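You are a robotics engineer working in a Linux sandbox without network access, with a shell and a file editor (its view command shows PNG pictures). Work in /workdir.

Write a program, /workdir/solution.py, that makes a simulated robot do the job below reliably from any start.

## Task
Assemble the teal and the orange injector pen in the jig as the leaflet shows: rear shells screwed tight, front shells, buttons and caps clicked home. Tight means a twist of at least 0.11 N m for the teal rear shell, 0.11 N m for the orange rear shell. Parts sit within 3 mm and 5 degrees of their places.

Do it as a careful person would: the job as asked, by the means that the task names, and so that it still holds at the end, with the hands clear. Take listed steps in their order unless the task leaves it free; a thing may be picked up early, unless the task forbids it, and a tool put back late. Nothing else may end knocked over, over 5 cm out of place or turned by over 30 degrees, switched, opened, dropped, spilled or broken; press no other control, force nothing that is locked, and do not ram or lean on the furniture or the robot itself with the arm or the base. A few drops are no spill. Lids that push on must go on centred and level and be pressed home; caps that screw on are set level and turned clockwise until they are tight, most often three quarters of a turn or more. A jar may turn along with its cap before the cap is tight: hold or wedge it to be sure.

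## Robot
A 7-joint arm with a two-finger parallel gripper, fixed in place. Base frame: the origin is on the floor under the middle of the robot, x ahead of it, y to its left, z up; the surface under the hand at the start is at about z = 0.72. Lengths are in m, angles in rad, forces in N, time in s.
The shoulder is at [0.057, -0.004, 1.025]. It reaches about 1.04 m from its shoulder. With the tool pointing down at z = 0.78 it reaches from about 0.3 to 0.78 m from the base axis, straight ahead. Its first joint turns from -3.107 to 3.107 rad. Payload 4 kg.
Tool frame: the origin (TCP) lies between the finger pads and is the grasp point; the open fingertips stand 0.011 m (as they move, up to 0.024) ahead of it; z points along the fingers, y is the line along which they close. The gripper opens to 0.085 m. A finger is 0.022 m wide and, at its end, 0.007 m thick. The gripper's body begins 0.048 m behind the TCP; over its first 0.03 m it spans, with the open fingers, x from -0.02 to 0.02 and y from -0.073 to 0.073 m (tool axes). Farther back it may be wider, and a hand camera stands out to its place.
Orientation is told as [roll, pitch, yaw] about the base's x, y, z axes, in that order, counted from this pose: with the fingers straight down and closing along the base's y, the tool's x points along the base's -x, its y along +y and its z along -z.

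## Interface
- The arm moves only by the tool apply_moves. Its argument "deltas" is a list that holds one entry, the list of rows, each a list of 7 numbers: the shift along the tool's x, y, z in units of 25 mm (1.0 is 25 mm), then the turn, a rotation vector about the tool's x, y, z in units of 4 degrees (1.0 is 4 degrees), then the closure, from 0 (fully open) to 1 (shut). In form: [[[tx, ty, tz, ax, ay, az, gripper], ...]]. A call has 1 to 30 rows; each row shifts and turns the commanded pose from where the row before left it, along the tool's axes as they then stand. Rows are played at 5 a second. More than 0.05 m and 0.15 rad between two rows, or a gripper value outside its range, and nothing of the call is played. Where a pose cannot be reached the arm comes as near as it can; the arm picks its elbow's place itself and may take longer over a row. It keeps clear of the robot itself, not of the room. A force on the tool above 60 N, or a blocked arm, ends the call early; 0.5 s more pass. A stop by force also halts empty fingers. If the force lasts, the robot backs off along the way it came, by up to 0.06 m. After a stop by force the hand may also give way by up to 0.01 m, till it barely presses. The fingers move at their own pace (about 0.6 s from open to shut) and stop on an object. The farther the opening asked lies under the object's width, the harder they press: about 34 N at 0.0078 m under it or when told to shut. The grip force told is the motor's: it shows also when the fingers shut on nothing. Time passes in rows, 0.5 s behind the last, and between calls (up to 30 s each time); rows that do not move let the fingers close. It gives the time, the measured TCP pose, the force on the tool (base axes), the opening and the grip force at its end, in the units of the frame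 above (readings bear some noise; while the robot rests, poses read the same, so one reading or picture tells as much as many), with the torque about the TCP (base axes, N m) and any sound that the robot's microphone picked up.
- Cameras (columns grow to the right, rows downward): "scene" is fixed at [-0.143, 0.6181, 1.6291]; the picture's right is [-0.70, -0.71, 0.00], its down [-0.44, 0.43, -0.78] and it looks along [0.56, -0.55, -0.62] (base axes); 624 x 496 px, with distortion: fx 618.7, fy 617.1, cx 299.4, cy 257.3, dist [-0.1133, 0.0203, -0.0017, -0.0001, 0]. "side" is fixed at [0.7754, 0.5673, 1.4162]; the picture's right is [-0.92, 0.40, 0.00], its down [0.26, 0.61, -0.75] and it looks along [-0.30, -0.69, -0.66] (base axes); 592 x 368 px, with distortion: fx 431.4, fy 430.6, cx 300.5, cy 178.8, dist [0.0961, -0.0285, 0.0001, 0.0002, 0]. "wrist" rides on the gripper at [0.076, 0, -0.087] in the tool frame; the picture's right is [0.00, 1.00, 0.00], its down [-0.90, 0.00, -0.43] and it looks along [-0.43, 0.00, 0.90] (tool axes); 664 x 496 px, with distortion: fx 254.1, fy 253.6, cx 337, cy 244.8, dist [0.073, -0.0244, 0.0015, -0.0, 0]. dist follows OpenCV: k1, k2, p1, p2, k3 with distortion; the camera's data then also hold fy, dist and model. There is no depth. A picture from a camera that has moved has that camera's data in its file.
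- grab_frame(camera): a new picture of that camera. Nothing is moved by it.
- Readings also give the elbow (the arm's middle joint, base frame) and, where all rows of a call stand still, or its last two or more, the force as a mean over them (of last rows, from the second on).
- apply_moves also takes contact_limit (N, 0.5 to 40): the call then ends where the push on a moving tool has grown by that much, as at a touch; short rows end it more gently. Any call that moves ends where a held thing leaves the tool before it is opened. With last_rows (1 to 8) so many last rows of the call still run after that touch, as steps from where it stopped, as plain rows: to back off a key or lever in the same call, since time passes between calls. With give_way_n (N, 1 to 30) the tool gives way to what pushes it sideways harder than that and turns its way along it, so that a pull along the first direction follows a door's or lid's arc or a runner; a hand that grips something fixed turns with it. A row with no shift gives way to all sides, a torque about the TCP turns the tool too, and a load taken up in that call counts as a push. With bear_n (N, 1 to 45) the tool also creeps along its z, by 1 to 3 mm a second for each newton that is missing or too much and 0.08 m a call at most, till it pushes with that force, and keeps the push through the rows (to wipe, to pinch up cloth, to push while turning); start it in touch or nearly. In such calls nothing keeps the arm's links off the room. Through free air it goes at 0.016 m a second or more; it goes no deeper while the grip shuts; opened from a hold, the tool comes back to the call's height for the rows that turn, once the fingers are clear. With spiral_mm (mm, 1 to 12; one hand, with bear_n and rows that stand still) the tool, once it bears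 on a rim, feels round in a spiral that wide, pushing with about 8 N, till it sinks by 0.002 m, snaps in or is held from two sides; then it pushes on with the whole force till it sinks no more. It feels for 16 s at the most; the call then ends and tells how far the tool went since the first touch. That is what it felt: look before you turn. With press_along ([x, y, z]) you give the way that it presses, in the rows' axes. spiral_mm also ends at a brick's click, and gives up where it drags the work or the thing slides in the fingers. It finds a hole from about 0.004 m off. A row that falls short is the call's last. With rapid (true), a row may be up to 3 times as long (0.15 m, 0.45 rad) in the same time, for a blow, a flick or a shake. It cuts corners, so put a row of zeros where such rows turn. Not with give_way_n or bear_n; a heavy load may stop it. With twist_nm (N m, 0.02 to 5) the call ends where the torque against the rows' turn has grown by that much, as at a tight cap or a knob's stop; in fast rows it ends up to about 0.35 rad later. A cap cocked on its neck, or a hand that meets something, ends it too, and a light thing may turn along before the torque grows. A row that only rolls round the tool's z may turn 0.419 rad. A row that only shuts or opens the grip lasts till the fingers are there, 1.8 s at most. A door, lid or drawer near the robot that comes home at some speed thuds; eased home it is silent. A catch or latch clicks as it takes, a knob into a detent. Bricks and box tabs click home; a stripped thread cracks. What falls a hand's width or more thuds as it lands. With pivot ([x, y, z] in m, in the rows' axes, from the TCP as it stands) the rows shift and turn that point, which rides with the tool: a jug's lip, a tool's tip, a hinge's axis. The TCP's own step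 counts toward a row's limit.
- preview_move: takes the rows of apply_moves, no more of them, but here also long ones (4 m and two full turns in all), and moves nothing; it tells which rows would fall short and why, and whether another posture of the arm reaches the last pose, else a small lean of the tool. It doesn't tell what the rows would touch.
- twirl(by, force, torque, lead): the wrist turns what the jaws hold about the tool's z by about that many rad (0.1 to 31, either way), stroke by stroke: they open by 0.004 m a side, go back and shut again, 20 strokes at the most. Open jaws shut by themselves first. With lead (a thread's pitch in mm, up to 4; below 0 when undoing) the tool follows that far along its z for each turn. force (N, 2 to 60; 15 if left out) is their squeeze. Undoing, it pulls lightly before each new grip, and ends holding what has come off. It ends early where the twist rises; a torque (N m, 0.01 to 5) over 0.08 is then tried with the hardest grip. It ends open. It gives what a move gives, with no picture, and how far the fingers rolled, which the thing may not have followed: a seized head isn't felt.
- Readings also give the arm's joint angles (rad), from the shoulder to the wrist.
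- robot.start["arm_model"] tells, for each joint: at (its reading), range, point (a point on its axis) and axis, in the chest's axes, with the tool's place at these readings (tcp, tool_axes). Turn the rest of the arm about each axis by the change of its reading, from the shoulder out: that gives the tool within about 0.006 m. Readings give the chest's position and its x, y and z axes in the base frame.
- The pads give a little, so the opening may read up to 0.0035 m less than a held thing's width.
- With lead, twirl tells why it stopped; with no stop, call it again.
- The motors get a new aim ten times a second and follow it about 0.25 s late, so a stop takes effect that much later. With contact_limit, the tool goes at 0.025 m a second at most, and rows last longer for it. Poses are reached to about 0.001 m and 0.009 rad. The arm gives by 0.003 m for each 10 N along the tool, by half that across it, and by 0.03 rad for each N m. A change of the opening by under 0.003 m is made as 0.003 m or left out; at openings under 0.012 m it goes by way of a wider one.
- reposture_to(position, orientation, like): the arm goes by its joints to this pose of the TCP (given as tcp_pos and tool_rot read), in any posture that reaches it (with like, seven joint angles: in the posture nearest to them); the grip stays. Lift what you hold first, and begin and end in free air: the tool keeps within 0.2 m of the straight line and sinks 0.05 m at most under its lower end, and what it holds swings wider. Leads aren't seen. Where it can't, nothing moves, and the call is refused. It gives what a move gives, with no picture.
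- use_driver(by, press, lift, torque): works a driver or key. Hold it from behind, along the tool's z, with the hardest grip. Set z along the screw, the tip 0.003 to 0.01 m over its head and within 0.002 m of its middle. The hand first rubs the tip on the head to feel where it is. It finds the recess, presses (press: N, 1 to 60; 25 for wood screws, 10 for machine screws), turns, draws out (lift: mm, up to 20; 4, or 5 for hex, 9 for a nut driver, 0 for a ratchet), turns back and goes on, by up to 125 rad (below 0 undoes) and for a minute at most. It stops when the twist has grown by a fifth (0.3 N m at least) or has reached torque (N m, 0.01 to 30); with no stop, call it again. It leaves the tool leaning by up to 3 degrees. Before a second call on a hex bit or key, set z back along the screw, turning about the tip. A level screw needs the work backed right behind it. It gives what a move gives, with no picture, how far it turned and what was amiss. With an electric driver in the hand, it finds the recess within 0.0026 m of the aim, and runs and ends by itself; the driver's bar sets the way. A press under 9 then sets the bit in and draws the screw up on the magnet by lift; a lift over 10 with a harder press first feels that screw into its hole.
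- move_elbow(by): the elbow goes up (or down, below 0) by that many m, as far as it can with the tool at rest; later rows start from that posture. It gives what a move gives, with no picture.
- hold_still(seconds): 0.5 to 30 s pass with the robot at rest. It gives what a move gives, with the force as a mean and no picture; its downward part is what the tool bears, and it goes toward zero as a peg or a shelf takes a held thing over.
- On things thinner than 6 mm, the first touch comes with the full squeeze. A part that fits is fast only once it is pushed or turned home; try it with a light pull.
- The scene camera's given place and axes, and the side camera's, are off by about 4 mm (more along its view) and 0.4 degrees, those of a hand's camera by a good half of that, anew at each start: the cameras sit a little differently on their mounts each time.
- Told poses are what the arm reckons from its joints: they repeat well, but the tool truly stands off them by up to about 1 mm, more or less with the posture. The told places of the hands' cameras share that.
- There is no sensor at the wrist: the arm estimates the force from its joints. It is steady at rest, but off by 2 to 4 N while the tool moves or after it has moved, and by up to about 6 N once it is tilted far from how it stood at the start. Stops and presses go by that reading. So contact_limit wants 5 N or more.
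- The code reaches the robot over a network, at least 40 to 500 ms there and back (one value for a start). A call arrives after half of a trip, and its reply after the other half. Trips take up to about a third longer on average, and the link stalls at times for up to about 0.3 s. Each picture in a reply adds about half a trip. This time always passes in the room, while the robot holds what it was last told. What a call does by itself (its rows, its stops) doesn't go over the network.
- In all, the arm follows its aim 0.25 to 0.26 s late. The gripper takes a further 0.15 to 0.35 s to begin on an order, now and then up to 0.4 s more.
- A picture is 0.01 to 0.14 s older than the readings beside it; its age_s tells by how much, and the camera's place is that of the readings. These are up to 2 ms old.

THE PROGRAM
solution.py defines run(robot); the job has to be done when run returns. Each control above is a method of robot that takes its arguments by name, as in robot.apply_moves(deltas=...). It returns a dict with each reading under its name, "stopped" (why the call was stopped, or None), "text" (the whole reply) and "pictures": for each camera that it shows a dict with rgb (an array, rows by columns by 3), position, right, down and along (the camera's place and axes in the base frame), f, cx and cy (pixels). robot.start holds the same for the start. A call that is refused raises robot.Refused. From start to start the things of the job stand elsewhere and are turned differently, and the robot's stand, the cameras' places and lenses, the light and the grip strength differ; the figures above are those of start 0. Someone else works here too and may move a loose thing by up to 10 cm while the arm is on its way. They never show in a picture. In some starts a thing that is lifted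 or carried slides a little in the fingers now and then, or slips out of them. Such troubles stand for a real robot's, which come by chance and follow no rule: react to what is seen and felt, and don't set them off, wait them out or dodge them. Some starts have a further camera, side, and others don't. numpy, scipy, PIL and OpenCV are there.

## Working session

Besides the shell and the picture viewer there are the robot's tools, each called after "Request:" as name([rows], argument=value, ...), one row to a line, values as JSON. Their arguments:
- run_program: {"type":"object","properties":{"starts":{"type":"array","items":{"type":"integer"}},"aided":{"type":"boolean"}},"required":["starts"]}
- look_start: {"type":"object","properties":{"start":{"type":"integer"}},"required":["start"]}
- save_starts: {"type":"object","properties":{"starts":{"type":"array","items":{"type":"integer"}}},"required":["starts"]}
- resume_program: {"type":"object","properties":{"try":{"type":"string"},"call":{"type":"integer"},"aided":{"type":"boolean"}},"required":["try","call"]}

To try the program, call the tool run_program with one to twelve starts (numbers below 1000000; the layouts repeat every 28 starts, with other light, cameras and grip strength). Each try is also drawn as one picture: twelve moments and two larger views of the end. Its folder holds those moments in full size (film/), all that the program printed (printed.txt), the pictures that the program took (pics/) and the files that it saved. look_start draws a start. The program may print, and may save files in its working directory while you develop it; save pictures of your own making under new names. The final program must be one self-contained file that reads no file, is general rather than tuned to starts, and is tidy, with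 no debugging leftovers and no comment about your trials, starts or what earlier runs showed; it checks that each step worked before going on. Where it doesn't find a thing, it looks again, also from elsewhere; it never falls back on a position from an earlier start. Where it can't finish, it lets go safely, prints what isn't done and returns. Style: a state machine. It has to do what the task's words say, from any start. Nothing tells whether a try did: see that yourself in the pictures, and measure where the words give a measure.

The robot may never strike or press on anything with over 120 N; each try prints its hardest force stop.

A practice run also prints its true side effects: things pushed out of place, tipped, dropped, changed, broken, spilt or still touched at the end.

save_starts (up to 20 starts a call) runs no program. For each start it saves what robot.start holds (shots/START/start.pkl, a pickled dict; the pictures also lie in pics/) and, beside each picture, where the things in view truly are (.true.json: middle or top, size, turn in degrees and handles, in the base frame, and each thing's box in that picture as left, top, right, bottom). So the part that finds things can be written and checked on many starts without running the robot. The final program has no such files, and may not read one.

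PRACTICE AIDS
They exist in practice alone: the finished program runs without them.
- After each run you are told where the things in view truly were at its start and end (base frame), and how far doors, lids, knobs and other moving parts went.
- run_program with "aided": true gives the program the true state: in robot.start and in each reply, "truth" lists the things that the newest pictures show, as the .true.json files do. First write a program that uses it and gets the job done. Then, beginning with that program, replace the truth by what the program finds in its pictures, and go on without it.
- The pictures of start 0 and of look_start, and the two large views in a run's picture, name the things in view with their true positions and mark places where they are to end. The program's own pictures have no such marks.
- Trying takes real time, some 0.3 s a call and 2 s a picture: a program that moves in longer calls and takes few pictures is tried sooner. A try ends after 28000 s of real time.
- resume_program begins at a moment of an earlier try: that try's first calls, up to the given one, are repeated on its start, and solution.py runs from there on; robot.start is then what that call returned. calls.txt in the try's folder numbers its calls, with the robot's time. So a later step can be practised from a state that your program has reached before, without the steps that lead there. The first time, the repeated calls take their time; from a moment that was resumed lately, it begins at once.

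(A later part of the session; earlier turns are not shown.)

```bash
cd /workdir && cat src/3_scene.py wrap.py build.sh exp5.py
```

```text
# ---------------------------------------------------------------- finding things

TRAY_HALF = np.array([85, 85]) * MM
JIG_HALF = np.array([85, 40]) * MM
NEST_GAP = 90 * MM
SEATS = dict(zip(PARTS, np.array([0, 4, 7, 71, 104, 66, 142, 143]) * MM))   # of each part's base, above the jig
CLUTTER_CELL = 5 * MM
TRAY_PLACES = (  # where on a tray (mm), the post that stands there, and the part that usually does
    ((-62, -60), "low ring", "nose cap"), ((0, -60), "stud", "safety cap"),
    ((-62, 0), "peg", None), ((0, 0), "short tube", None), ((62, 0), "tall tube", None),
    ((-62, 60), "stud", "trigger button"), ((0, 60), "socket", "front shell"), ((62, 60), "socket", "rear shell"))


def find_trays(views):
    """The two dark squares on the table."""
    cell = 2 * MM
    xy = grid(cell)
    dark = mosaic(views, [view.looks["dark"] for view in views], xy, PLATE)
    table = mosaic(views, [view.looks["table"] for view in views], xy, PLATE)
    size = int(np.hypot(*dark.shape))
    inner, outer = (2 * int((TRAY_HALF[0] + more) / cell) + 1 for more in (0, 8 * MM))
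    found = []
    for heading in np.arange(0, np.pi / 2, 0.02):
        spin = turn(UP * heading)[1::-1, 1::-1]
        to_grid = np.c_[spin, np.array(dark.shape[::-1]) / 2 - spin @ (size / 2, size / 2)]
        d, t = (cv2.warpAffine(m, to_grid, (size, size), flags=cv2.INTER_LINEAR | cv2.WARP_INVERSE_MAP)
                for m in (dark, table))
        rim = cv2.blur(t, (outer, outer)) * outer ** 2 - cv2.blur(t, (inner, inner)) * inner ** 2
        score = cv2.blur(d - 2 * t, (inner, inner)) + 0.5 * rim / (outer ** 2 - inner ** 2)
        for _ in COLOURS:
            _, top, _, at = cv2.minMaxLoc(score)
            found.append((top, Plate(AREA[0] + ((to_grid @ (*at, 1))[::-1] + 0.5) * cell, heading, TRAY_HALF)))
            cv2.circle(score, at, inner, -1, -1)
    trays = []
    for top, tray in sorted(found, key=lambda f: -f[0]):
        if top > 0.8 and all(other.outside(tray.middle) > 0.06 for other in trays):
            trays.append(tray)
    return trays[:2]


def floor_at(xy, plates):
    """The height of what a thing at these places rests on."""
    raised = np.zeros(xy.shape[:-1], bool)
    for plate in plates:
        raised |= plate.outside(xy) < 3 * MM
    return np.where(raised, PLATE, TABLE)


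def candidates(kind, colour, xy, floor, axes, views, frees, count):
    """The poses of a thing at places xy, with one of the axes, that match the pictures best."""
    shape = SHAPES[kind]
    spread = disc(8 + shape.hole / MM if colour else 1)
    signs = [cv2.dilate(view.looks[colour or "pale"] & free, spread) for view, free in zip(views, frees)]
    kept, centres, score = {}, [np.zeros((0, 3))], [[]]
    for axis in axes:
        lift = round(shape.length / 2 * abs(axis[2]) + shape.radius * np.hypot(axis[0], axis[1]), 4)
        if lift not in kept:
            kept[lift] = at_height(xy, floor + lift)[mosaic(views, signs, xy, floor + lift) > 0.4]
        match, seen = likeness(kind, colour, kept[lift], np.tile(axis, (len(kept[lift]), 1)), views, frees)
        centres.append(kept[lift])
        score.append(match * ramp(seen, 0.1, 0.4))
    axes = np.repeat(axes, [len(some) for some in centres[1:]], 0)
    centres, score = np.concatenate(centres), np.concatenate(score)
    things = []
    while len(things) < count and len(score) and score.max() > 0.25:
        i = score.argmax()
        things.append(Thing(kind, colour, centres[i] - axes[i] * shape.length / 2, axes[i].copy()))
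        score[(np.linalg.norm(centres - centres[i], axis=1) < 12 * MM) & (axes @ axes[i] > 0.8)] = 0
    return things


def nearest_views(views, point, count=5):
    showing = [view for view in views if sample(view.clear, view.project(point[None]))[0] > 0]
    return sorted(showing, key=lambda view: np.linalg.norm(view.eye - point))[:count]


def overlap(a, b):
    """Whether two things would run into each other."""
    for one, other in ((a, b), (b, a)):
        points, bands = one.skin(4 * MM, -2 * MM), other.bands
        h = (points[:, None] - bands[:, :3]) @ other.axis
        out = np.linalg.norm(np.cross(points - other.base, other.axis), axis=1)[:, None]
        if not one.shape.hole and ((h > 0) & (h < bands[:, 6]) & (out < bands[:, 7] - MM) & (out > other.shape.hole)).any():
            return True
    return False


def freedom(thing):
    """The moves that are open to a thing that rests on something."""
    if abs(thing.axis[2]) > 0.999:
        return SLIDING
    sharp = thing.kind != "spring"          # its coils show no height
    return twists(np.diag([4, 4, 1.5 * sharp]) * MM, [0.2 * UP, 0.06 * sharp * unit(np.cross(thing.axis, UP))])


AXES = {"standing": UP[None], "lying": level(np.arange(0, 2 * np.pi, np.pi / 10)), "inverted": -UP[None]}
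ODDS = {"standing": 1.0, "lying": 0.85, "inverted": 0.85}
SURE = 0.5                                  # the least rating of a thing that needs no closer look
MATCH = 0.36                                # of one that is found
STILL_THERE = 0.25                          # and of one that is seen where it is expected


class Scene:
    """What is known of the table: plates, posts, nests, loose parts, the pens so far, and a map of all else."""

    def __init__(self):
        self.mount = np.zeros(6)
        self.plates, self.posts, self.loose = [], [], []
        self.nests = {}
        self.pens = {colour: [] for colour in COLOURS}
        self.clutter = np.full(grid(CLUTTER_CELL).shape[:2], TABLE, np.float32)
        self.table = np.ones(self.clutter.shape, bool)

    def parts(self):
        return self.loose + sum(self.pens.values(), [])

    def things(self, *but):
        return [thing for thing in self.posts + list(self.nests.values()) + self.parts() if thing not in but]

    def seat(self, kind, colour):
        """A part as it is to sit in a pen."""
        return Thing(kind, None if kind in COLOURLESS else colour, self.nests[colour].base + SEATS[kind] * UP, UP)

    def missing(self):
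        """The parts, as (kind, colour), whose place is not known."""
        wanted = [(kind, None if kind in COLOURLESS else colour) for kind in PARTS for colour in COLOURS]
        for part in self.parts():
            wanted.remove(part.name)
        return wanted

    def forget(self, part):
        for parts in (self.loose, *self.pens.values()):
            if part in parts:
                parts.remove(part)

    def rate(self, thing, views, frees, others, moves=None):
        """Fits a thing to the pictures and gives how well it then matches them, in colour and in edges."""
        moves = freedom(thing) if moves is None else moves
        edges = fit([([thing], moves)], nearest_views(views, thing.centre), others)[0]
        colour, seen = likeness(thing.kind, thing.colour, thing.centre[None], thing.axis[None], views, frees)
        thing.dbg = (round(float(colour[0]), 2), round(float(edges), 2), round(float(seen[0]), 1))
        return np.sqrt(max(colour[0], 0) * edges)

    def recognise(self, thing, views, moves=None, instead_of=None):
        """Rates a thing among those that are known."""
        others = self.things(thing, instead_of)
        return self.rate(thing, views, [view.without(others) for view in views], others, moves)

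    def is_seated(self, seat, views):
        """Whether a part that is missing is seen on its pen."""
        return seat.name in self.missing() and self.recognise(seat.moved(np.eye(4)), views, SINKING) > MATCH

    def find(self, wanted, views, xy, postures):
        """Looks at the places xy for things of the wanted (kind, colour); gives those that match well enough."""
        known = self.things()
        frees = [view.without(known) for view in views]
        floor = floor_at(xy, self.plates)
        rated = []
        for (kind, colour), posture in product(sorted(set(wanted), key=str), postures):
            axes = AXES[posture]
            if kind in COLOURLESS:          # both ends of these look alike
                axes = axes[axes @ (0.01, 1, 1) > 0]
            for thing in candidates(kind, colour, xy, floor, axes, views, frees, wanted.count((kind, colour)) + 2):
                rating = self.rate(thing, views, frees, known)
                if rating > MATCH:
                    rated.append((rating * ODDS[posture], thing))
        wanted, found = list(wanted), []
        self.rated = rated
        for score, thing in sorted(rated, key=lambda r: -r[0]):
            solid = [t for t in known + found if t not in self.posts]
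            if thing.name in wanted and not any(overlap(thing, t) for t in solid):
                wanted.remove(thing.name)
                found.append(thing)
                thing.score = score
        return found

    def find_jig(self, views):
        """The teal and the orange ring between the trays that lie as far apart as the nests do."""
        xy = grid(2.5 * MM).reshape(-1, 2)
        xy = xy[np.linalg.norm(xy - np.mean([tray.middle for tray in self.plates], 0), axis=1) < 0.2]
        clears = [view.clear for view in views]
        teal, orange = ([(self.rate(ring, views, clears, []), ring)
                         for ring in candidates("nest", colour, xy, np.full(len(xy), PLATE), UP[None], views, clears, 4)]
                        for colour in COLOURS)
        pairs = [(p + q, a, b) for p, a in teal for q, b in orange
                 if abs(np.linalg.norm(a.base - b.base) - NEST_GAP) < 6 * MM]
        if pairs:
            self.nests = dict(zip(COLOURS, max(pairs, key=lambda pair: pair[0])[1:]))
        return bool(pairs)

    def occupied(self, views, reach):
        """The places on the table, within a reach of the plates, at which something small may stand or lie."""
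        xy = grid(CLUTTER_CELL)
        green = cv2.erode(np.uint8(mosaic(views, [view.looks["table"] for view in views], xy, TABLE) > 0.6), disc(3))
        self.table = cv2.fillConvexPoly(np.zeros_like(green), cv2.convexHull(cv2.findNonZero(green)), 1) > 0
        bare = mosaic(views, [cv2.erode(view.bare, disc(3)) for view in views], xy, floor_at(xy, self.plates) + 5 * MM)
        near = np.min([plate.outside(xy) for plate in self.plates], 0)
        taken = np.uint8(bare < 0.6)
        bulk = cv2.erode(taken & (near > 0), disc(7))
        for _ in range(11):
            bulk = cv2.dilate(bulk, disc(1.5)) & taken & (near > 0)
        places = xy[(taken > bulk) & (cv2.dilate(np.uint8(self.table), disc(3)) > 0) & (near < reach)]
        return (places[:, None] + np.array([(1, 1), (1, -1), (-1, 1), (-1, -1)]) * CLUTTER_CELL / 4).reshape(-1, 2)

    def lay_out(self, views):
        """Finds the trays and the jig, and the error of the camera's mount."""
        self.plates = find_trays(views)
        if len(self.plates) < 2:
            return False
        for view in views:
            view.know_plates(self.plates)
        if not self.find_jig(views):
            return False
        shells = [(kind, colour) for kind in ("front shell", "rear shell") for colour in COLOURS]
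        self.calibrate(views, self.find(shells, views, self.occupied(views, 0.0), ["standing"]))
        teal, orange = (self.nests[colour].base[:2] for colour in COLOURS)
        self.plates = find_trays(views) + [Plate((teal + orange) / 2, np.arctan2(*(teal - orange)[::-1]), JIG_HALF)]
        return len(self.plates) == 3

    def take_stock(self, views):
        """Keeps the loose parts that are still where they were, and looks for those that are missing."""
        self.loose = [part for part in self.loose if self.recognise(part, views) > MATCH]
        xy = self.occupied(views, 0.22)
        if not self.posts:
            self.loose += self.find([want for want in self.missing() if want[1]], views, xy, ["standing"])
            self.calibrate(views, self.loose)
            self.set_posts()
        self.loose += self.find(self.missing(), views, xy, AXES)
        if self.missing():
            self.loose += self.find(self.missing(), views, self.occupied(views, 1.0), AXES)
        for part in self.loose:
            if part.kind == "plunger rod" and part.lying and taper(part, views, self.things(part)) < 0:
                part.flip()

    def follow_trays(self, views):
        """Moves a tray that has been pushed, and its posts, to where it is now."""
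        for seen in find_trays(views):
            tray = min(self.plates[:2], key=lambda plate: np.linalg.norm(plate.middle - seen.middle))
            seen.heading = tray.heading + (seen.heading - tray.heading + np.pi / 4) % (np.pi / 2) - np.pi / 4
            if np.linalg.norm(seen.middle - tray.middle) > 5 * MM or abs(seen.heading - tray.heading) > 0.06:
                for post in self.posts:
                    if tray.outside(post.base[:2]) < 0:
                        post.base[:2] = seen.place(tray.local(post.base[:2]))
                tray.middle, tray.heading = seen.middle, seen.heading

    def calibrate(self, views, parts):
        """Corrects the camera's mount and the places of the nests and of standing parts, all at once."""
        things = list(self.nests.values()) + [part for part in parts if part.axis[2] > 0.999 and part.kind != "spring"]
        fit([([thing], SLIDING) for thing in things], views, mount=self.mount, blurs=(4, 3, 2, 1.3, 0.9, 0.6, 0.5, 0.5))

    def set_posts(self):
        """Puts the posts on the trays, each turned and mirrored the way that its parts show."""
        self.posts = []
        places = np.array([place for place, _, _ in TRAY_PLACES]) * MM
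        for tray in self.plates[:2]:
            ways = [tray.place(places[:, ::swap] * (sx, sy)) for swap in (1, -1) for sx in (1, -1) for sy in (1, -1)]
            votes = [sum(part.kind == kind and np.linalg.norm(part.base[:2] - xy) < 25 * MM
                         for xy, (_, _, kind) in zip(way, TRAY_PLACES) for part in self.loose) for way in ways]
            for way, vote in zip(ways, votes):
                if vote == max(votes):
                    self.posts += [Thing(post, None, np.r_[xy, PLATE], UP) for xy, (_, post, _) in zip(way, TRAY_PLACES)]

    def map_clutter(self, views):
        """The height of whatever else stands on the table: the space through which nothing known is seen."""
        xy = grid(CLUTTER_CELL)
        known = self.things()
        through = [cv2.morphologyEx(view.bare | ~view.without(known, 2 * MM), cv2.MORPH_CLOSE, disc(1))
                   for view in views]
        through = [cv2.erode(packed(t > 127), disc(1)) & view.clear for t, view in zip(through, views)]
        self.clutter[:] = TABLE
        filled = self.table
        for z in np.arange(PLATE + 5 * MM, 1.0, 0.01):
            reached = filled | np.roll(filled, int(z > 0.75), 0)
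            points = at_height(xy[reached], z)
            passes = sum(sample(t, view.project(points)) > 0.5 for t, view in zip(through, views))
            filled = np.zeros_like(filled)
            filled[reached] = passes < (2 if z < 0.8 else 1)
            self.clutter[filled] = z + 0.01


# ======== dev wrapper ========
import pickle as _pk, time as _time, copy as _copy
_LIMIT = 1900
_T = {'t': 0, 't0': 0, 'n': 0, 'pic': 0, 'truth': [], 'state': ''}
_NAMES = {'syringe': 'labelled syringe', 'spring': 'drive spring'}
def _r(v, k=1e3, d=1): return np.round(np.asarray(v, float) * k, d).tolist()
def _true(th):
    nm = ((th.colour + ' ') if th.colour else '') + _NAMES.get(th.kind, th.kind)
    c = [t for t in _T['truth'] if t['name'] == nm]
    if not c: return ''
    t = min(c, key=lambda t: np.linalg.norm(np.array(t['centre']) - th.centre))
    return f"true-est {_r(np.array(t['centre']) - th.centre)} tilt {t['tilt']} yaw {t['yaw']}"
class _Robot:
    def __init__(s, r): s.r = r; s.start = r.start; s.Refused = r.Refused
    def __getattr__(s, name):
        def call(**kw):
            if _T['t'] - _T['t0'] > _LIMIT or _T['n'] > 1500: raise RuntimeError('watchdog')
            rep = getattr(s.r, name)(**kw); _T['n'] += 1
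            if 'truth' in rep and name == 'grab_frame': _T['truth'] = rep['truth']
            if 'time' in rep: _T['t'] = rep['time']
            opts = {k: v for k, v in kw.items() if k not in ('deltas', 'camera', 'press_along')}
            if name != 'grab_frame' and (opts or rep['stopped'] or rep.get('heard') or len(kw['deltas'][0]) == 1):
                print(f"      call {_T['n']} t {_T['t']} rows {len(kw.get('deltas', [[]])[0])} {opts if name == 'apply_moves' else name} p {_r(rep['tcp_pos'])} F {rep['contact_force']} Mz {rep['moment'][2]} w {_r(rep['width'])} ff {rep['finger_force']} {rep.get('heard', '')} {(rep['stopped'] or '')[:110]}")
            return rep
        return call
def _wrap(cls, name, after):
    f = getattr(cls, name)
    def g(self, *a, **k):
        out = f(self, *a, **k); after(self, out, *a); return out
    g.__name__ = name; setattr(cls, name, g)
def _state(name):
    f = getattr(Job, name)
    def g(self):
        _T['state'] = name
        print(f"{name} [call {_T['n']} t {_T['t']} cpu {_time.process_time():.0f}] {self.todo[0] if self.todo and name == 'choose' else ''}")
        out = f(self)
        if name == 'choose' and out and out.__name__ == 'approach':
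            m = self.move; a, b = stance_of(np.array([m.pick.pose, m.place.pose]))
            print(f"   {m.part} at {_r(m.part.centre, d=0)} ax {_r(m.part.axis, 1, 2)} -> {_r(m.goal.base, d=0)} ax {_r(m.goal.axis, 1, 2)} tilt {np.degrees(np.arctan2(m.grip.axis[0], -m.grip.axis[2])):.0f} base {_r(m.grip.base, d=0)} room {_r([m.pick.opening - m.width, m.place.opening - m.width], d=0)} drop {_r(m.place.drop)} pick {_r(a[3:], 1, 2)} place {_r(b[3:], 1, 2)}")
        if name == 'survey':
            print('   mount', _r(self.scene.mount), 'missing', self.scene.missing(), 'posts', len(self.scene.posts))
            for p in self.scene.loose: print('    ', p, _r(p.centre, d=0), _r(p.axis, 1, 2), getattr(p, 'dbg', ''))
        return out
    g.__name__ = name; setattr(Job, name, g)
for _n, _f in list(vars(Job).items()):
    if callable(_f) and _f.__code__.co_argcount == 1 and _n not in ('__init__', 'run', 'look', 'body', 'seat', 'home', 'let_go', 'step_done'): _state(_n)
def _looked(arm, view, *a):
    _T['pic'] += 1; j = _T['job']; S = j.scene
    _pk.dump(dict(state=_T['state'], call=_T['n'], pose=arm.pose, opening=arm.opening, eye=view.told_eye, mount=S.mount, plates=S.plates, posts=S.posts, loose=S.loose, nests=S.nests, pens=S.pens, held=j.held, move=j.move, todo=j.todo, truth=_T['truth']) | {'v': 1}, _Pickle(f"ctx/{_T['pic']:03d}.pkl"))
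class _Pickle:
    def __init__(s, path): s.f = open(path, 'wb', buffering=0)
    def write(s, b): return s.f.write(b)
def _plain(o):
    if isinstance(o, (Thing, Plate, Move, Spot)): return (type(o).__name__, {k: _plain(v) for k, v in vars(o).items()})
    if isinstance(o, list): return [_plain(v) for v in o]
    if isinstance(o, dict): return {k: _plain(v) for k, v in o.items()}
    return o
def _looked(arm, view, *a):
    _T['pic'] += 1; j = _T['job']; S = j.scene
    with open('ctx.pkl', 'ab') as f:
        _pk.dump(_plain(dict(pic=_T['pic'], state=_T['state'], call=_T['n'], pose=arm.pose, opening=arm.opening, eye=view.told_eye, mount=S.mount, plates=S.plates, posts=S.posts, loose=S.loose, nests=S.nests, pens=S.pens, held=j.held, move=j.move, todo=j.todo, truth=_T['truth'])), f)
_wrap(Arm, 'look', _looked)
def _recognised(s, out, th, views, *a):
    if _T['state'] == 'survey': return
    more = ''
    if _T['state'] == 'check' and _T['job'].mounting and th.kind != 'safety cap':
        nxt = s.seat(PARTS[PARTS.index(th.kind) + 1], _T['job'].todo[0][1]); nxt.base += (nxt.kind == 'rear shell') * THREAD * UP; o = s.things()
        more = f"absent {nxt.kind[:6]} {s.rate(nxt, views, [v.without(o) for v in views], o, SINKING):.2f} dz {(th.base[2] - _T['job'].move.goal.base[2]) * 1e3:.1f}"
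    print(f"   pic {_T['pic']} recognise {th} {out:.2f} {th.dbg} base {_r(th.base)} {_true(th)} {more}")
_wrap(Scene, 'recognise', _recognised)
_wrap(Job, 'sight_held', lambda j, out, *a: print(f"   pic {_T['pic']} held " + ' '.join(f"{g[0]:.2f}/{np.linalg.norm(g[1].base - j.move.grip.base) * 1e3:.1f}" for g in j.guesses) + f" now {_r(j.held.base - j.move.grip.base)} {_true(j.held.moved(j.arm.pose))}"))
_wrap(Job, 'sight_pen', lambda j, out, v: print(f"   pic {_T['pic']} pen {_r(j.nest.base[:2])} " + ' | '.join(_true(p) for p in j.pen if p.kind[-5:] == 'shell')))
_wrap(Job, 'touch', lambda j, out, *a: print(f"   touch {out * 1e3:.1f}"))
_taper = taper
def taper(*a):
    out = _taper(*a); print(f"   taper {out * 1e3:.2f} axis {_r(a[0].axis, 1, 2)} views {len(a[1])}"); return out
def _probe(arm, out, poses, *a):
    if len(poses) and _T['truth']:
        T = arm.robot.r.grab_frame(camera='scene')['truth']; c = _T['job'].todo[0][1]
        g = {t['name'].split()[1]: t for t in T if t['name'].startswith(c)}
        if 'rear' in g and 'front' in g: print('      probe rear z', g['rear']['centre'][2], 'yaw', g['rear']['yaw'], 'front', g['front']['yaw'], 'rel', (g['rear']['yaw'] - g['front']['yaw'] + 180) % 360 - 180, 'tilt', g['rear']['tilt'])
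_wrap(Arm, 'bear', _probe)
def run(robot):
    import traceback
    import signal
    cv2.setNumThreads(1); _T['t0'] = _T['t'] = robot.start['time']
    def _cpu(*a): raise RuntimeError('cpu watchdog')
    try: signal.signal(signal.SIGPROF, _cpu); signal.setitimer(signal.ITIMER_PROF, 600)
    except Exception as e: print('no timer', e)
    _T['job'] = job = Job(_Robot(robot))
    try: job.run()
    except Exception: print(traceback.format_exc())
    print('END', _T['t'], 'cpu', _time.process_time(), '\n' * 3000)
#!/bin/sh
cd /workdir; if [ "$1" = final ]; then cat src/*.py > solution.py; else cat src/*.py wrap.py $1 > solution.py; fi; python3 -c "import ast;ast.parse(open('solution.py').read())"

def run(robot):
    j = Job(_Robot(robot)); _T['job'] = j; arm = j.arm; arm.aim_opening = 0.041; j.todo = [('rear shell', 'teal')]
    c = np.array([0.6748, 0.0403, 0.]); d, b = np.linalg.norm(c), np.arctan2(c[1], c[0]); arm.look(np.zeros(6))
    P = lambda z, h: pose_of((d, b, z, 0, 0, h))
    arm.go(raised(arm.aim, 0.02)); arm.grip(0.023)
    arm.go([P(0.935, h) for h in np.linspace(stance_of(arm.pose[None])[0, 5], 2.6, 9)])
    for force, sweep in ((12, 5.2), (25, 5.2), (25, 5.2), (25, 5.2), (38, 2.0)):
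        arm.feel(P(0.893, 2.6), 6); print('touch', arm.pose[2, 3])
        arm.grip(0.0)
        arm.bear(arm.rolled(sweep), force, **({'twist_nm': 0.5} if force > 30 else {}))
        arm.grip(0.023)
        arm.play([raised(arm.aim, 0.004)])
        arm.play(arm.rolled(2.6 - stance_of(arm.aim[None])[0, 5]) * 1 if False else arm.rolled(stance_of(arm.aim[None])[0, 5] - 2.6))
        arm.go(P(arm.aim[2, 3], 2.6))
    arm.feel(P(0.893, 2.6), 6); print('touch', arm.pose[2, 3])
    arm.go(P(0.95, 2.6))
    print('\n' * 3000)
```

```bash
cd /workdir && for s in 24 23 3; do echo "=== $s"; grep -v '^$' runs/022_start$s/printed.txt | awk '/^screw/{f=1} f{print} /^choose/{f=0}' | cut -c1-190 | head -50; done
```

```text
=== 24
screw [call 350 t 617.4 cpu 127] 
      call 353 t 627.4 rows 1 {} p [725.4, 137.2, 917.8] F [1.6, -1.3, 1.0] Mz -0.1 w 22.8 ff 0.1  
   pic 117 pen [725.3, 138.4] true-est [-1.3, 1.6, 0.0] tilt 0 yaw -118.0 | true-est [-1.3, 1.6, -0.0] tilt 0 yaw -174.0
      call 356 t 630.7 rows 2 {'contact_limit': 6} p [726.1, 138.5, 904.8] F [0.6, -1.5, 2.4] Mz 0.05 w 22.8 ff 0.2  stopped in row 2: the force on the tool changed by as much as was asked; 
   touch 6.6
      call 357 t 632.2 rows 1 {} p [725.7, 138.5, 905.2] F [0.9, -1.0, 3.4] Mz -0.06 w 16.0 ff 36.7  
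      call 358 t 642.3 rows 21 {'bear_n': 12, 'twist_nm': 0.6} p [725.8, 138.7, 903.2] F [-0.4, -0.8, 10.4] Mz 0.05 w 16.0 ff 36.7  
      probe rear z 0.845 yaw -112.0 front -129.0 rel 17.0 tilt 0
      call 360 t 645.3 rows 1 {} p [725.8, 138.1, 903.4] F [-0.1, -1.1, -0.4] Mz 0.03 w 22.4 ff 0.1  
      call 361 t 646.2 rows 1 {} p [725.5, 138.1, 904.6] F [-0.6, -0.8, -0.3] Mz -0.01 w 22.4 ff 0.0  
      call 364 t 654.6 rows 2 {'contact_limit': 6} p [724.7, 138.7, 903.1] F [-1.4, 0.3, 1.6] Mz -0.09 w 22.4 ff 0.1  stopped in row 2: the force on the tool changed by as much as was asked;
   touch 4.9
      call 365 t 655.9 rows 1 {} p [725.0, 139.0, 903.8] F [-0.6, 0.5, 0.9] Mz -0.11 w 16.0 ff 37.3  
      call 366 t 666.0 rows 21 {'bear_n': 25, 'twist_nm': 0.6} p [725.4, 138.3, 901.1] F [-0.2, -1.1, 23.4] Mz 0.06 w 16.0 ff 37.2  
      probe rear z 0.843 yaw -50.0 front -136.0 rel 86.0 tilt 0
      call 368 t 669.3 rows 1 {} p [725.1, 138.0, 901.6] F [1.7, -0.4, -0.3] Mz -0.03 w 22.4 ff 0.1  
      call 369 t 670.3 rows 1 {} p [724.2, 138.0, 901.4] F [1.9, -0.4, 0.8] Mz 0.01 w 22.4 ff 0.0  
      call 372 t 678.6 rows 2 {'contact_limit': 6} p [724.4, 139.4, 903.3] F [-0.8, -1.1, 2.6] Mz -0.03 w 22.4 ff 0.5  stopped in row 2: the force on the tool changed by as much as was asked
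   touch 5.1
      call 373 t 679.8 rows 1 {} p [724.3, 139.1, 903.8] F [-0.9, -1.2, 3.3] Mz -0.05 w 16.0 ff 36.9  
      call 374 t 689.9 rows 21 {'bear_n': 12, 'twist_nm': 0.6} p [724.9, 138.5, 902.1] F [-2.0, -1.7, 11.1] Mz -0.07 w 16.0 ff 36.5  
      probe rear z 0.843 yaw -110.0 front -116.0 rel 6.0 tilt 4
      call 376 t 692.9 rows 1 {} p [724.8, 138.5, 902.4] F [-1.2, -1.1, -0.9] Mz -0.05 w 22.4 ff 0.1  
      call 377 t 693.8 rows 1 {} p [724.6, 138.6, 903.2] F [-0.5, -1.0, -0.7] Mz 0.01 w 22.4 ff 0.0  
      call 380 t 702.0 rows 2 {'contact_limit': 6} p [725.0, 139.4, 901.1] F [0.7, -1.4, 2.3] Mz 0.07 w 22.4 ff 0.2  stopped in row 2: the force on the tool changed by as much as was asked; 
   touch 2.9
      call 381 t 703.1 rows 1 {} p [725.2, 138.4, 901.5] F [0.3, -1.2, 2.8] Mz 0.02 w 16.0 ff 36.8  
      call 382 t 713.1 rows 21 {'bear_n': 25, 'twist_nm': 0.6} p [726.0, 138.6, 899.2] F [-0.6, -0.7, 24.5] Mz -0.2 w 16.0 ff 36.7  
      probe rear z 0.841 yaw -49.0 front -124.0 rel 75.0 tilt 1
      call 384 t 716.5 rows 1 {} p [725.9, 138.3, 899.7] F [0.4, -0.7, -0.1] Mz -0.22 w 22.4 ff 0.1  
      call 385 t 717.3 rows 1 {} p [724.4, 139.4, 899.7] F [0.7, -0.9, -0.3] Mz -0.18 w 22.4 ff 0.1  
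      call 388 t 725.6 rows 2 {'contact_limit': 6} p [724.7, 138.5, 899.6] F [-0.7, -0.3, 2.3] Mz -0.09 w 22.4 ff 0.3  stopped in row 2: the force on the tool changed by as much as was asked
   touch 1.4
      call 389 t 727.2 rows 1 {} p [724.7, 138.2, 899.9] F [-0.9, -0.7, 3.8] Mz -0.15 w 16.0 ff 36.5  
      call 390 t 742.1 rows 21 {'bear_n': 38, 'twist_nm': 0.6} p [724.8, 138.3, 897.9] F [-2.1, -3.2, 37.4] Mz -0.02 w 16.0 ff 36.9  
      probe rear z 0.84 yaw 20.0 front 76.0 rel -56.0 tilt 0
      call 392 t 745.1 rows 1 {} p [724.9, 138.0, 898.6] F [-0.9, -2.0, 1.3] Mz -0.17 w 23.2 ff 0.1  
      call 393 t 745.9 rows 1 {} p [724.8, 138.9, 898.5] F [0.3, -2.0, 6.0] Mz -0.1 w 23.2 ff 0.1  
      call 396 t 754.2 rows 2 {'contact_limit': 6} p [724.8, 138.6, 898.7] F [-0.2, -1.2, 2.4] Mz -0.05 w 23.2 ff 0.3  stopped in row 2: the force on the tool changed by as much as was asked
   touch 0.5
      call 397 t 755.6 rows 1 {} p [723.7, 138.2, 899.4] F [-0.5, -2.1, 4.3] Mz -0.04 w 15.6 ff 36.4  
      call 398 t 770.5 rows 21 {'bear_n': 38, 'twist_nm': 0.6} p [724.3, 137.9, 898.0] F [-2.7, -2.7, 38.2] Mz 0.08 w 15.6 ff 37.0  
      probe rear z 0.84 yaw -2.0 front 54.0 rel -56.0 tilt 1
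      call 400 t 773.8 rows 1 {} p [724.4, 138.2, 898.9] F [-0.3, -2.6, 2.1] Mz 0.16 w 23.2 ff 0.0  
      call 401 t 774.6 rows 1 {} p [723.8, 139.0, 898.3] F [0.2, -2.3, 5.5] Mz 0.11 w 23.2 ff 0.1  
      call 404 t 782.9 rows 2 {'contact_limit': 6} p [724.3, 140.1, 901.4] F [1.1, -0.5, 3.8] Mz -0.15 w 23.2 ff 0.0  stopped in row 2: the force on the tool changed by as much as was asked;
   touch 3.2
      call 405 t 784.2 rows 1 {} p [723.4, 139.3, 901.4] F [1.0, -1.5, 3.4] Mz -0.17 w 0.0 ff 27.4  
      call 406 t 800.2 rows 21 {'bear_n': 25, 'twist_nm': 0.6} p [726.8, 136.1, 824.8] F [-0.8, -4.5, 7.0] Mz 0.06 w 0.0 ff 27.2  
      probe rear z 0.839 yaw 1.0 front 55.0 rel -54.0 tilt 23
=== 23
screw [call 300 t 540.0 cpu 102] 
      call 302 t 546.9 rows 1 {} p [725.1, -9.8, 918.0] F [-0.1, -2.5, 0.0] Mz -0.15 w 22.4 ff 0.0  
   pic 94 pen [725.3, -9.3] true-est [-0.3, 0.3, 0.0] tilt 0 yaw -109.0 | true-est [-0.3, 0.3, -0.0] tilt 0 yaw -63.0
      call 305 t 550.5 rows 2 {'contact_limit': 6} p [725.6, -9.4, 904.8] F [-0.5, -2.8, 1.8] Mz -0.1 w 22.4 ff 0.3  stopped in row 2: the force on the tool changed by as much as was asked; 
   touch 6.6
      call 306 t 551.8 rows 1 {} p [725.4, -9.6, 905.2] F [-1.1, -2.4, 3.4] Mz -0.09 w 16.0 ff 28.9  
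      call 307 t 561.9 rows 21 {'bear_n': 12, 'twist_nm': 0.6} p [725.8, -10.1, 903.2] F [0.2, -1.3, 12.3] Mz -0.07 w 16.0 ff 29.0  
      probe rear z 0.845 yaw -1.0 front -119.0 rel 118.0 tilt 0
      call 309 t 565.1 rows 1 {} p [725.7, -9.7, 903.3] F [0.0, -1.0, -0.7] Mz -0.05 w 22.8 ff 0.1  
      call 310 t 566.1 rows 1 {} p [725.6, -9.7, 904.3] F [-0.2, -1.0, -1.1] Mz -0.08 w 22.8 ff 0.0  
      call 313 t 574.4 rows 2 {'contact_limit': 6} p [724.9, -9.2, 903.0] F [-0.6, -1.3, 0.9] Mz -0.21 w 22.8 ff 0.2  stopped in row 2: the force on the tool changed by as much as was asked;
   touch 4.8
      call 314 t 575.7 rows 1 {} p [724.5, -9.4, 903.4] F [0.3, -0.6, 1.3] Mz -0.2 w 16.0 ff 28.9  
      call 315 t 587.0 rows 21 {'bear_n': 25, 'twist_nm': 0.6} p [725.5, -10.3, 900.9] F [-0.6, -2.2, 25.7] Mz -0.24 w 16.0 ff 29.0  
      probe rear z 0.843 yaw 61.0 front -128.0 rel -171.0 tilt 0
      call 317 t 590.0 rows 1 {} p [724.8, -9.3, 901.7] F [0.2, -1.6, 1.2] Mz -0.15 w 22.8 ff 0.1  
      call 318 t 590.9 rows 1 {} p [724.6, -8.9, 901.6] F [0.6, -2.0, 2.6] Mz -0.08 w 22.8 ff 0.8  
      call 321 t 599.2 rows 2 {'contact_limit': 6} p [724.8, -8.5, 903.3] F [0.0, -2.2, 0.0] Mz -0.07 w 22.8 ff 0.2  stopped in row 2: the force on the tool changed by as much as was asked; 
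   touch 5.1
      call 322 t 600.6 rows 1 {} p [724.7, -8.7, 903.5] F [0.0, -1.8, 0.8] Mz -0.04 w 15.2 ff 29.1  
      call 323 t 610.7 rows 21 {'bear_n': 12, 'twist_nm': 0.6} p [725.0, -9.5, 901.5] F [-2.1, -3.1, 13.0] Mz -0.07 w 15.2 ff 28.7  
      probe rear z 0.843 yaw -28.0 front -51.0 rel 23.0 tilt 5
      call 325 t 614.0 rows 1 {} p [724.7, -9.4, 901.8] F [-0.3, -0.8, -0.1] Mz 0.0 w 23.2 ff 0.0  
      call 326 t 614.9 rows 1 {} p [724.0, -8.6, 901.8] F [0.3, -1.2, -0.4] Mz 0.0 w 23.2 ff 0.1  
      call 329 t 623.2 rows 2 {'contact_limit': 6} p [725.3, -8.6, 900.4] F [0.0, -0.9, 0.2] Mz -0.26 w 23.2 ff 0.0  stopped in row 2: the force on the tool changed by as much as was asked; 
   touch 2.2
      call 330 t 624.5 rows 1 {} p [725.3, -8.7, 900.9] F [0.0, -1.3, 0.1] Mz -0.26 w 16.0 ff 28.3  
      call 331 t 638.2 rows 21 {'bear_n': 25, 'twist_nm': 0.6} p [726.0, -9.8, 898.7] F [-1.5, -2.8, 25.6] Mz -0.02 w 16.0 ff 29.1  
      probe rear z 0.84 yaw 34.0 front -62.0 rel 96.0 tilt 0
      call 333 t 641.9 rows 1 {} p [725.2, -8.7, 898.9] F [1.0, -2.0, 0.9] Mz 0.01 w 22.4 ff 0.1  
      call 334 t 642.8 rows 1 {} p [724.8, -9.7, 898.8] F [0.6, -0.5, 2.9] Mz -0.03 w 22.8 ff 0.1  
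      call 337 t 651.2 rows 2 {'contact_limit': 6} p [725.6, -9.9, 900.9] F [0.2, -1.9, 0.9] Mz -0.16 w 22.4 ff 0.2  stopped in row 2: the force on the tool changed by as much as was asked; 
   touch 2.7
      call 338 t 652.6 rows 1 {} p [724.4, -10.0, 901.4] F [0.3, -0.9, 2.3] Mz -0.23 w 15.6 ff 29.1  
      call 339 t 663.9 rows 21 {'bear_n': 25, 'twist_nm': 0.6} p [726.9, -8.8, 898.9] F [1.6, -1.1, 26.6] Mz -0.07 w 15.6 ff 29.1  
      probe rear z 0.841 yaw -17.0 front -63.0 rel 46.0 tilt 3
      call 341 t 667.1 rows 1 {} p [726.3, -8.7, 898.7] F [1.5, -2.4, -1.1] Mz -0.16 w 22.4 ff 0.0  
      call 342 t 668.1 rows 1 {} p [724.9, -9.4, 898.7] F [1.4, -1.9, 1.2] Mz -0.16 w 22.4 ff 0.0  
      call 345 t 676.5 rows 2 {'contact_limit': 6} p [723.6, -10.1, 899.3] F [-1.7, -0.3, 1.0] Mz -0.05 w 22.4 ff 0.7  stopped in row 2: the force on the tool changed by as much as was asked
   touch 1.1
      call 346 t 677.8 rows 1 {} p [724.0, -9.7, 899.9] F [-1.8, -0.2, 2.2] Mz -0.02 w 15.6 ff 28.2  
      call 347 t 689.1 rows 21 {'bear_n': 38, 'twist_nm': 0.6} p [723.3, -12.0, 898.3] F [-5.6, -4.8, 36.5] Mz -0.14 w 15.6 ff 28.8  
      probe rear z 0.84 yaw -73.0 front -119.0 rel 46.0 tilt 3
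      call 349 t 692.3 rows 1 {} p [723.4, -11.5, 898.8] F [0.1, -3.1, 1.3] Mz -0.2 w 22.4 ff 0.1  
      call 350 t 693.2 rows 1 {} p [723.1, -9.8, 898.4] F [-1.3, -3.2, 6.4] Mz -0.17 w 22.8 ff 0.5  
      call 353 t 701.6 rows 2 {'contact_limit': 6} p [726.0, -7.3, 899.2] F [0.3, -1.3, 0.7] Mz -0.12 w 22.4 ff 0.4  stopped in row 2: the force on the tool changed by as much as was asked; 
   touch 1.0
choose [call 354 t 702.9 cpu 103] ('rear shell', 'orange')
screw [call 372 t 738.0 cpu 106] 
      call 374 t 746.6 rows 1 {} p [726.0, -100.6, 918.4] F [1.6, -1.2, -0.3] Mz -0.03 w 22.4 ff 0.1  
=== 3
screw [call 278 t 440.2 cpu 89] 
      call 280 t 446.7 rows 1 {} p [675.9, 90.2, 918.1] F [0.8, 1.0, 0.6] Mz -0.01 w 22.8 ff 0.0  
   pic 87 pen [675.2, 90.4] true-est [-0.2, 0.6, 0.0] tilt 0 yaw -119.0 | true-est [-0.2, 0.6, -0.0] tilt 0 yaw -112.0
      call 283 t 449.6 rows 2 {'contact_limit': 6} p [675.2, 90.5, 904.5] F [1.0, 0.8, 3.5] Mz -0.03 w 23.2 ff 0.0  stopped in row 2: the force on the tool changed by as much as was asked; t
   touch 6.3
      call 284 t 451.0 rows 1 {} p [675.3, 90.7, 905.0] F [0.9, 0.4, 4.3] Mz -0.08 w 16.1 ff 32.9  
      call 285 t 460.9 rows 21 {'bear_n': 12, 'twist_nm': 0.6} p [676.3, 90.8, 903.0] F [0.1, 1.1, 11.3] Mz 0.06 w 16.1 ff 32.9  
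      probe rear z 0.845 yaw -49.0 front -130.0 rel 81.0 tilt 0
      call 287 t 463.1 rows 1 {} p [676.0, 90.8, 902.9] F [0.5, 0.9, 3.9] Mz -0.02 w 22.3 ff 0.0  
      call 288 t 463.9 rows 1 {} p [675.6, 90.3, 904.8] F [0.3, 0.9, 0.2] Mz -0.03 w 22.3 ff 0.0  
      call 291 t 471.6 rows 2 {'contact_limit': 6} p [674.6, 90.2, 903.2] F [0.5, 1.0, 1.0] Mz 0.02 w 22.8 ff 0.5  stopped in row 2: the force on the tool changed by as much as was asked; th
   touch 5.0
      call 292 t 472.6 rows 1 {} p [674.7, 90.4, 903.7] F [0.6, 0.8, 2.5] Mz 0.01 w 16.1 ff 33.1  
      call 293 t 482.6 rows 21 {'bear_n': 25, 'twist_nm': 0.6} p [676.3, 90.2, 900.9] F [-1.6, -0.7, 26.9] Mz 0.03 w 16.1 ff 32.9  
      probe rear z 0.843 yaw 15.0 front -136.0 rel 151.0 tilt 0
      call 295 t 485.1 rows 1 {} p [675.1, 91.0, 901.3] F [0.8, -0.8, 5.3] Mz 0.1 w 22.3 ff 0.1  
      call 296 t 485.9 rows 1 {} p [674.5, 90.8, 903.3] F [0.4, 0.7, 1.1] Mz -0.03 w 22.3 ff 0.0  
      call 299 t 493.7 rows 2 {'contact_limit': 6} p [675.6, 91.5, 901.5] F [0.8, 0.2, 1.2] Mz -0.04 w 22.3 ff 0.1  stopped in row 2: the force on the tool changed by as much as was asked; t
   touch 3.3
      call 300 t 494.6 rows 1 {} p [674.9, 91.1, 901.8] F [1.2, 0.6, 2.5] Mz -0.06 w 15.6 ff 32.9  
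      call 301 t 504.6 rows 21 {'bear_n': 25, 'twist_nm': 0.6} p [675.9, 90.5, 899.2] F [-0.2, -0.8, 23.8] Mz 0.0 w 15.6 ff 32.9  
      probe rear z 0.841 yaw 80.0 front -142.0 rel -138.0 tilt 1
      call 303 t 507.2 rows 1 {} p [675.9, 90.3, 899.9] F [1.2, 1.4, 1.1] Mz 0.0 w 22.3 ff 0.1  
      call 304 t 508.0 rows 1 {} p [675.0, 90.8, 900.1] F [0.8, 0.1, 1.2] Mz -0.04 w 22.3 ff 0.0  
      call 307 t 515.6 rows 2 {'contact_limit': 6} p [674.8, 90.9, 899.9] F [0.7, 1.6, 1.7] Mz -0.13 w 22.3 ff 0.2  stopped in row 2: the force on the tool changed by as much as was asked; t
   touch 1.7
      call 308 t 517.0 rows 1 {} p [674.1, 90.8, 900.2] F [0.7, 1.6, 2.5] Mz -0.1 w 15.6 ff 32.5  
      call 309 t 530.6 rows 21 {'bear_n': 38, 'twist_nm': 0.6} p [676.1, 89.8, 897.8] F [-2.6, 0.1, 37.9] Mz 0.06 w 15.6 ff 33.0  
      probe rear z 0.84 yaw 143.0 front 136.0 rel 7.0 tilt 1
      call 311 t 533.5 rows 1 {} p [675.4, 90.3, 898.6] F [-0.1, 0.9, 2.1] Mz 0.05 w 22.3 ff 0.5  
      call 312 t 534.4 rows 1 {} p [673.8, 90.9, 898.6] F [0.2, 1.0, 3.0] Mz -0.04 w 22.3 ff 0.1  
      call 315 t 542.1 rows 2 {'contact_limit': 6} p [674.6, 91.5, 900.4] F [0.4, 1.0, 3.3] Mz -0.07 w 22.3 ff 0.0  stopped in row 2: the force on the tool changed by as much as was asked; t
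   touch 2.2
choose [call 316 t 543.3 cpu 90] ('rear shell', 'orange')
screw [call 333 t 573.9 cpu 93] 
      call 336 t 583.3 rows 1 {} p [676.3, -0.3, 917.7] F [0.6, 0.9, 2.0] Mz 0.06 w 23.2 ff 0.0  
   pic 93 pen [675.7, -0.3] true-est [-0.7, 0.3, 0.0] tilt 0 yaw -77.0 | true-est [-0.7, 0.3, -0.0] tilt 0 yaw -123.0
      call 339 t 586.2 rows 2 {'contact_limit': 6} p [676.6, -0.2, 904.7] F [-0.7, 1.7, 2.9] Mz -0.06 w 23.2 ff 0.0  stopped in row 2: the force on the tool changed by as much as was asked; 
   touch 6.5
      call 340 t 588.1 rows 1 {} p [676.5, -0.5, 905.2] F [-0.2, 1.9, 3.1] Mz -0.01 w 16.1 ff 29.4  
      call 341 t 598.1 rows 21 {'bear_n': 12, 'twist_nm': 0.6} p [676.3, -0.6, 903.0] F [0.4, 1.2, 10.2] Mz 0.01 w 16.1 ff 28.6  
      probe rear z 0.845 yaw -61.0 front -88.0 rel 27.0 tilt 0
      call 343 t 600.3 rows 1 {} p [676.2, -0.9, 902.7] F [-0.2, 1.3, 4.3] Mz -0.02 w 22.8 ff 0.1  
      call 344 t 601.0 rows 1 {} p [675.9, -0.7, 905.8] F [0.2, 1.3, 1.0] Mz -0.07 w 22.8 ff 0.0  
      call 347 t 608.9 rows 2 {'contact_limit': 6} p [675.5, 0.8, 902.9] F [0.4, -0.4, 2.0] Mz -0.01 w 22.8 ff 0.1  stopped in row 2: the force on the tool changed by as much as was asked; t
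   touch 4.7
      call 348 t 610.3 rows 1 {} p [675.0, -0.2, 903.6] F [0.8, 0.1, 3.3] Mz -0.05 w 16.1 ff 32.9  
      call 349 t 620.2 rows 21 {'bear_n': 25, 'twist_nm': 0.6} p [676.6, -0.6, 901.2] F [0.2, 0.0, 24.9] Mz 0.01 w 16.1 ff 32.6  
      probe rear z 0.843 yaw 2.0 front -96.0 rel 98.0 tilt 1
      call 351 t 622.4 rows 1 {} p [675.4, -0.7, 901.2] F [0.9, 0.4, 4.8] Mz -0.04 w 22.3 ff 0.0  
```

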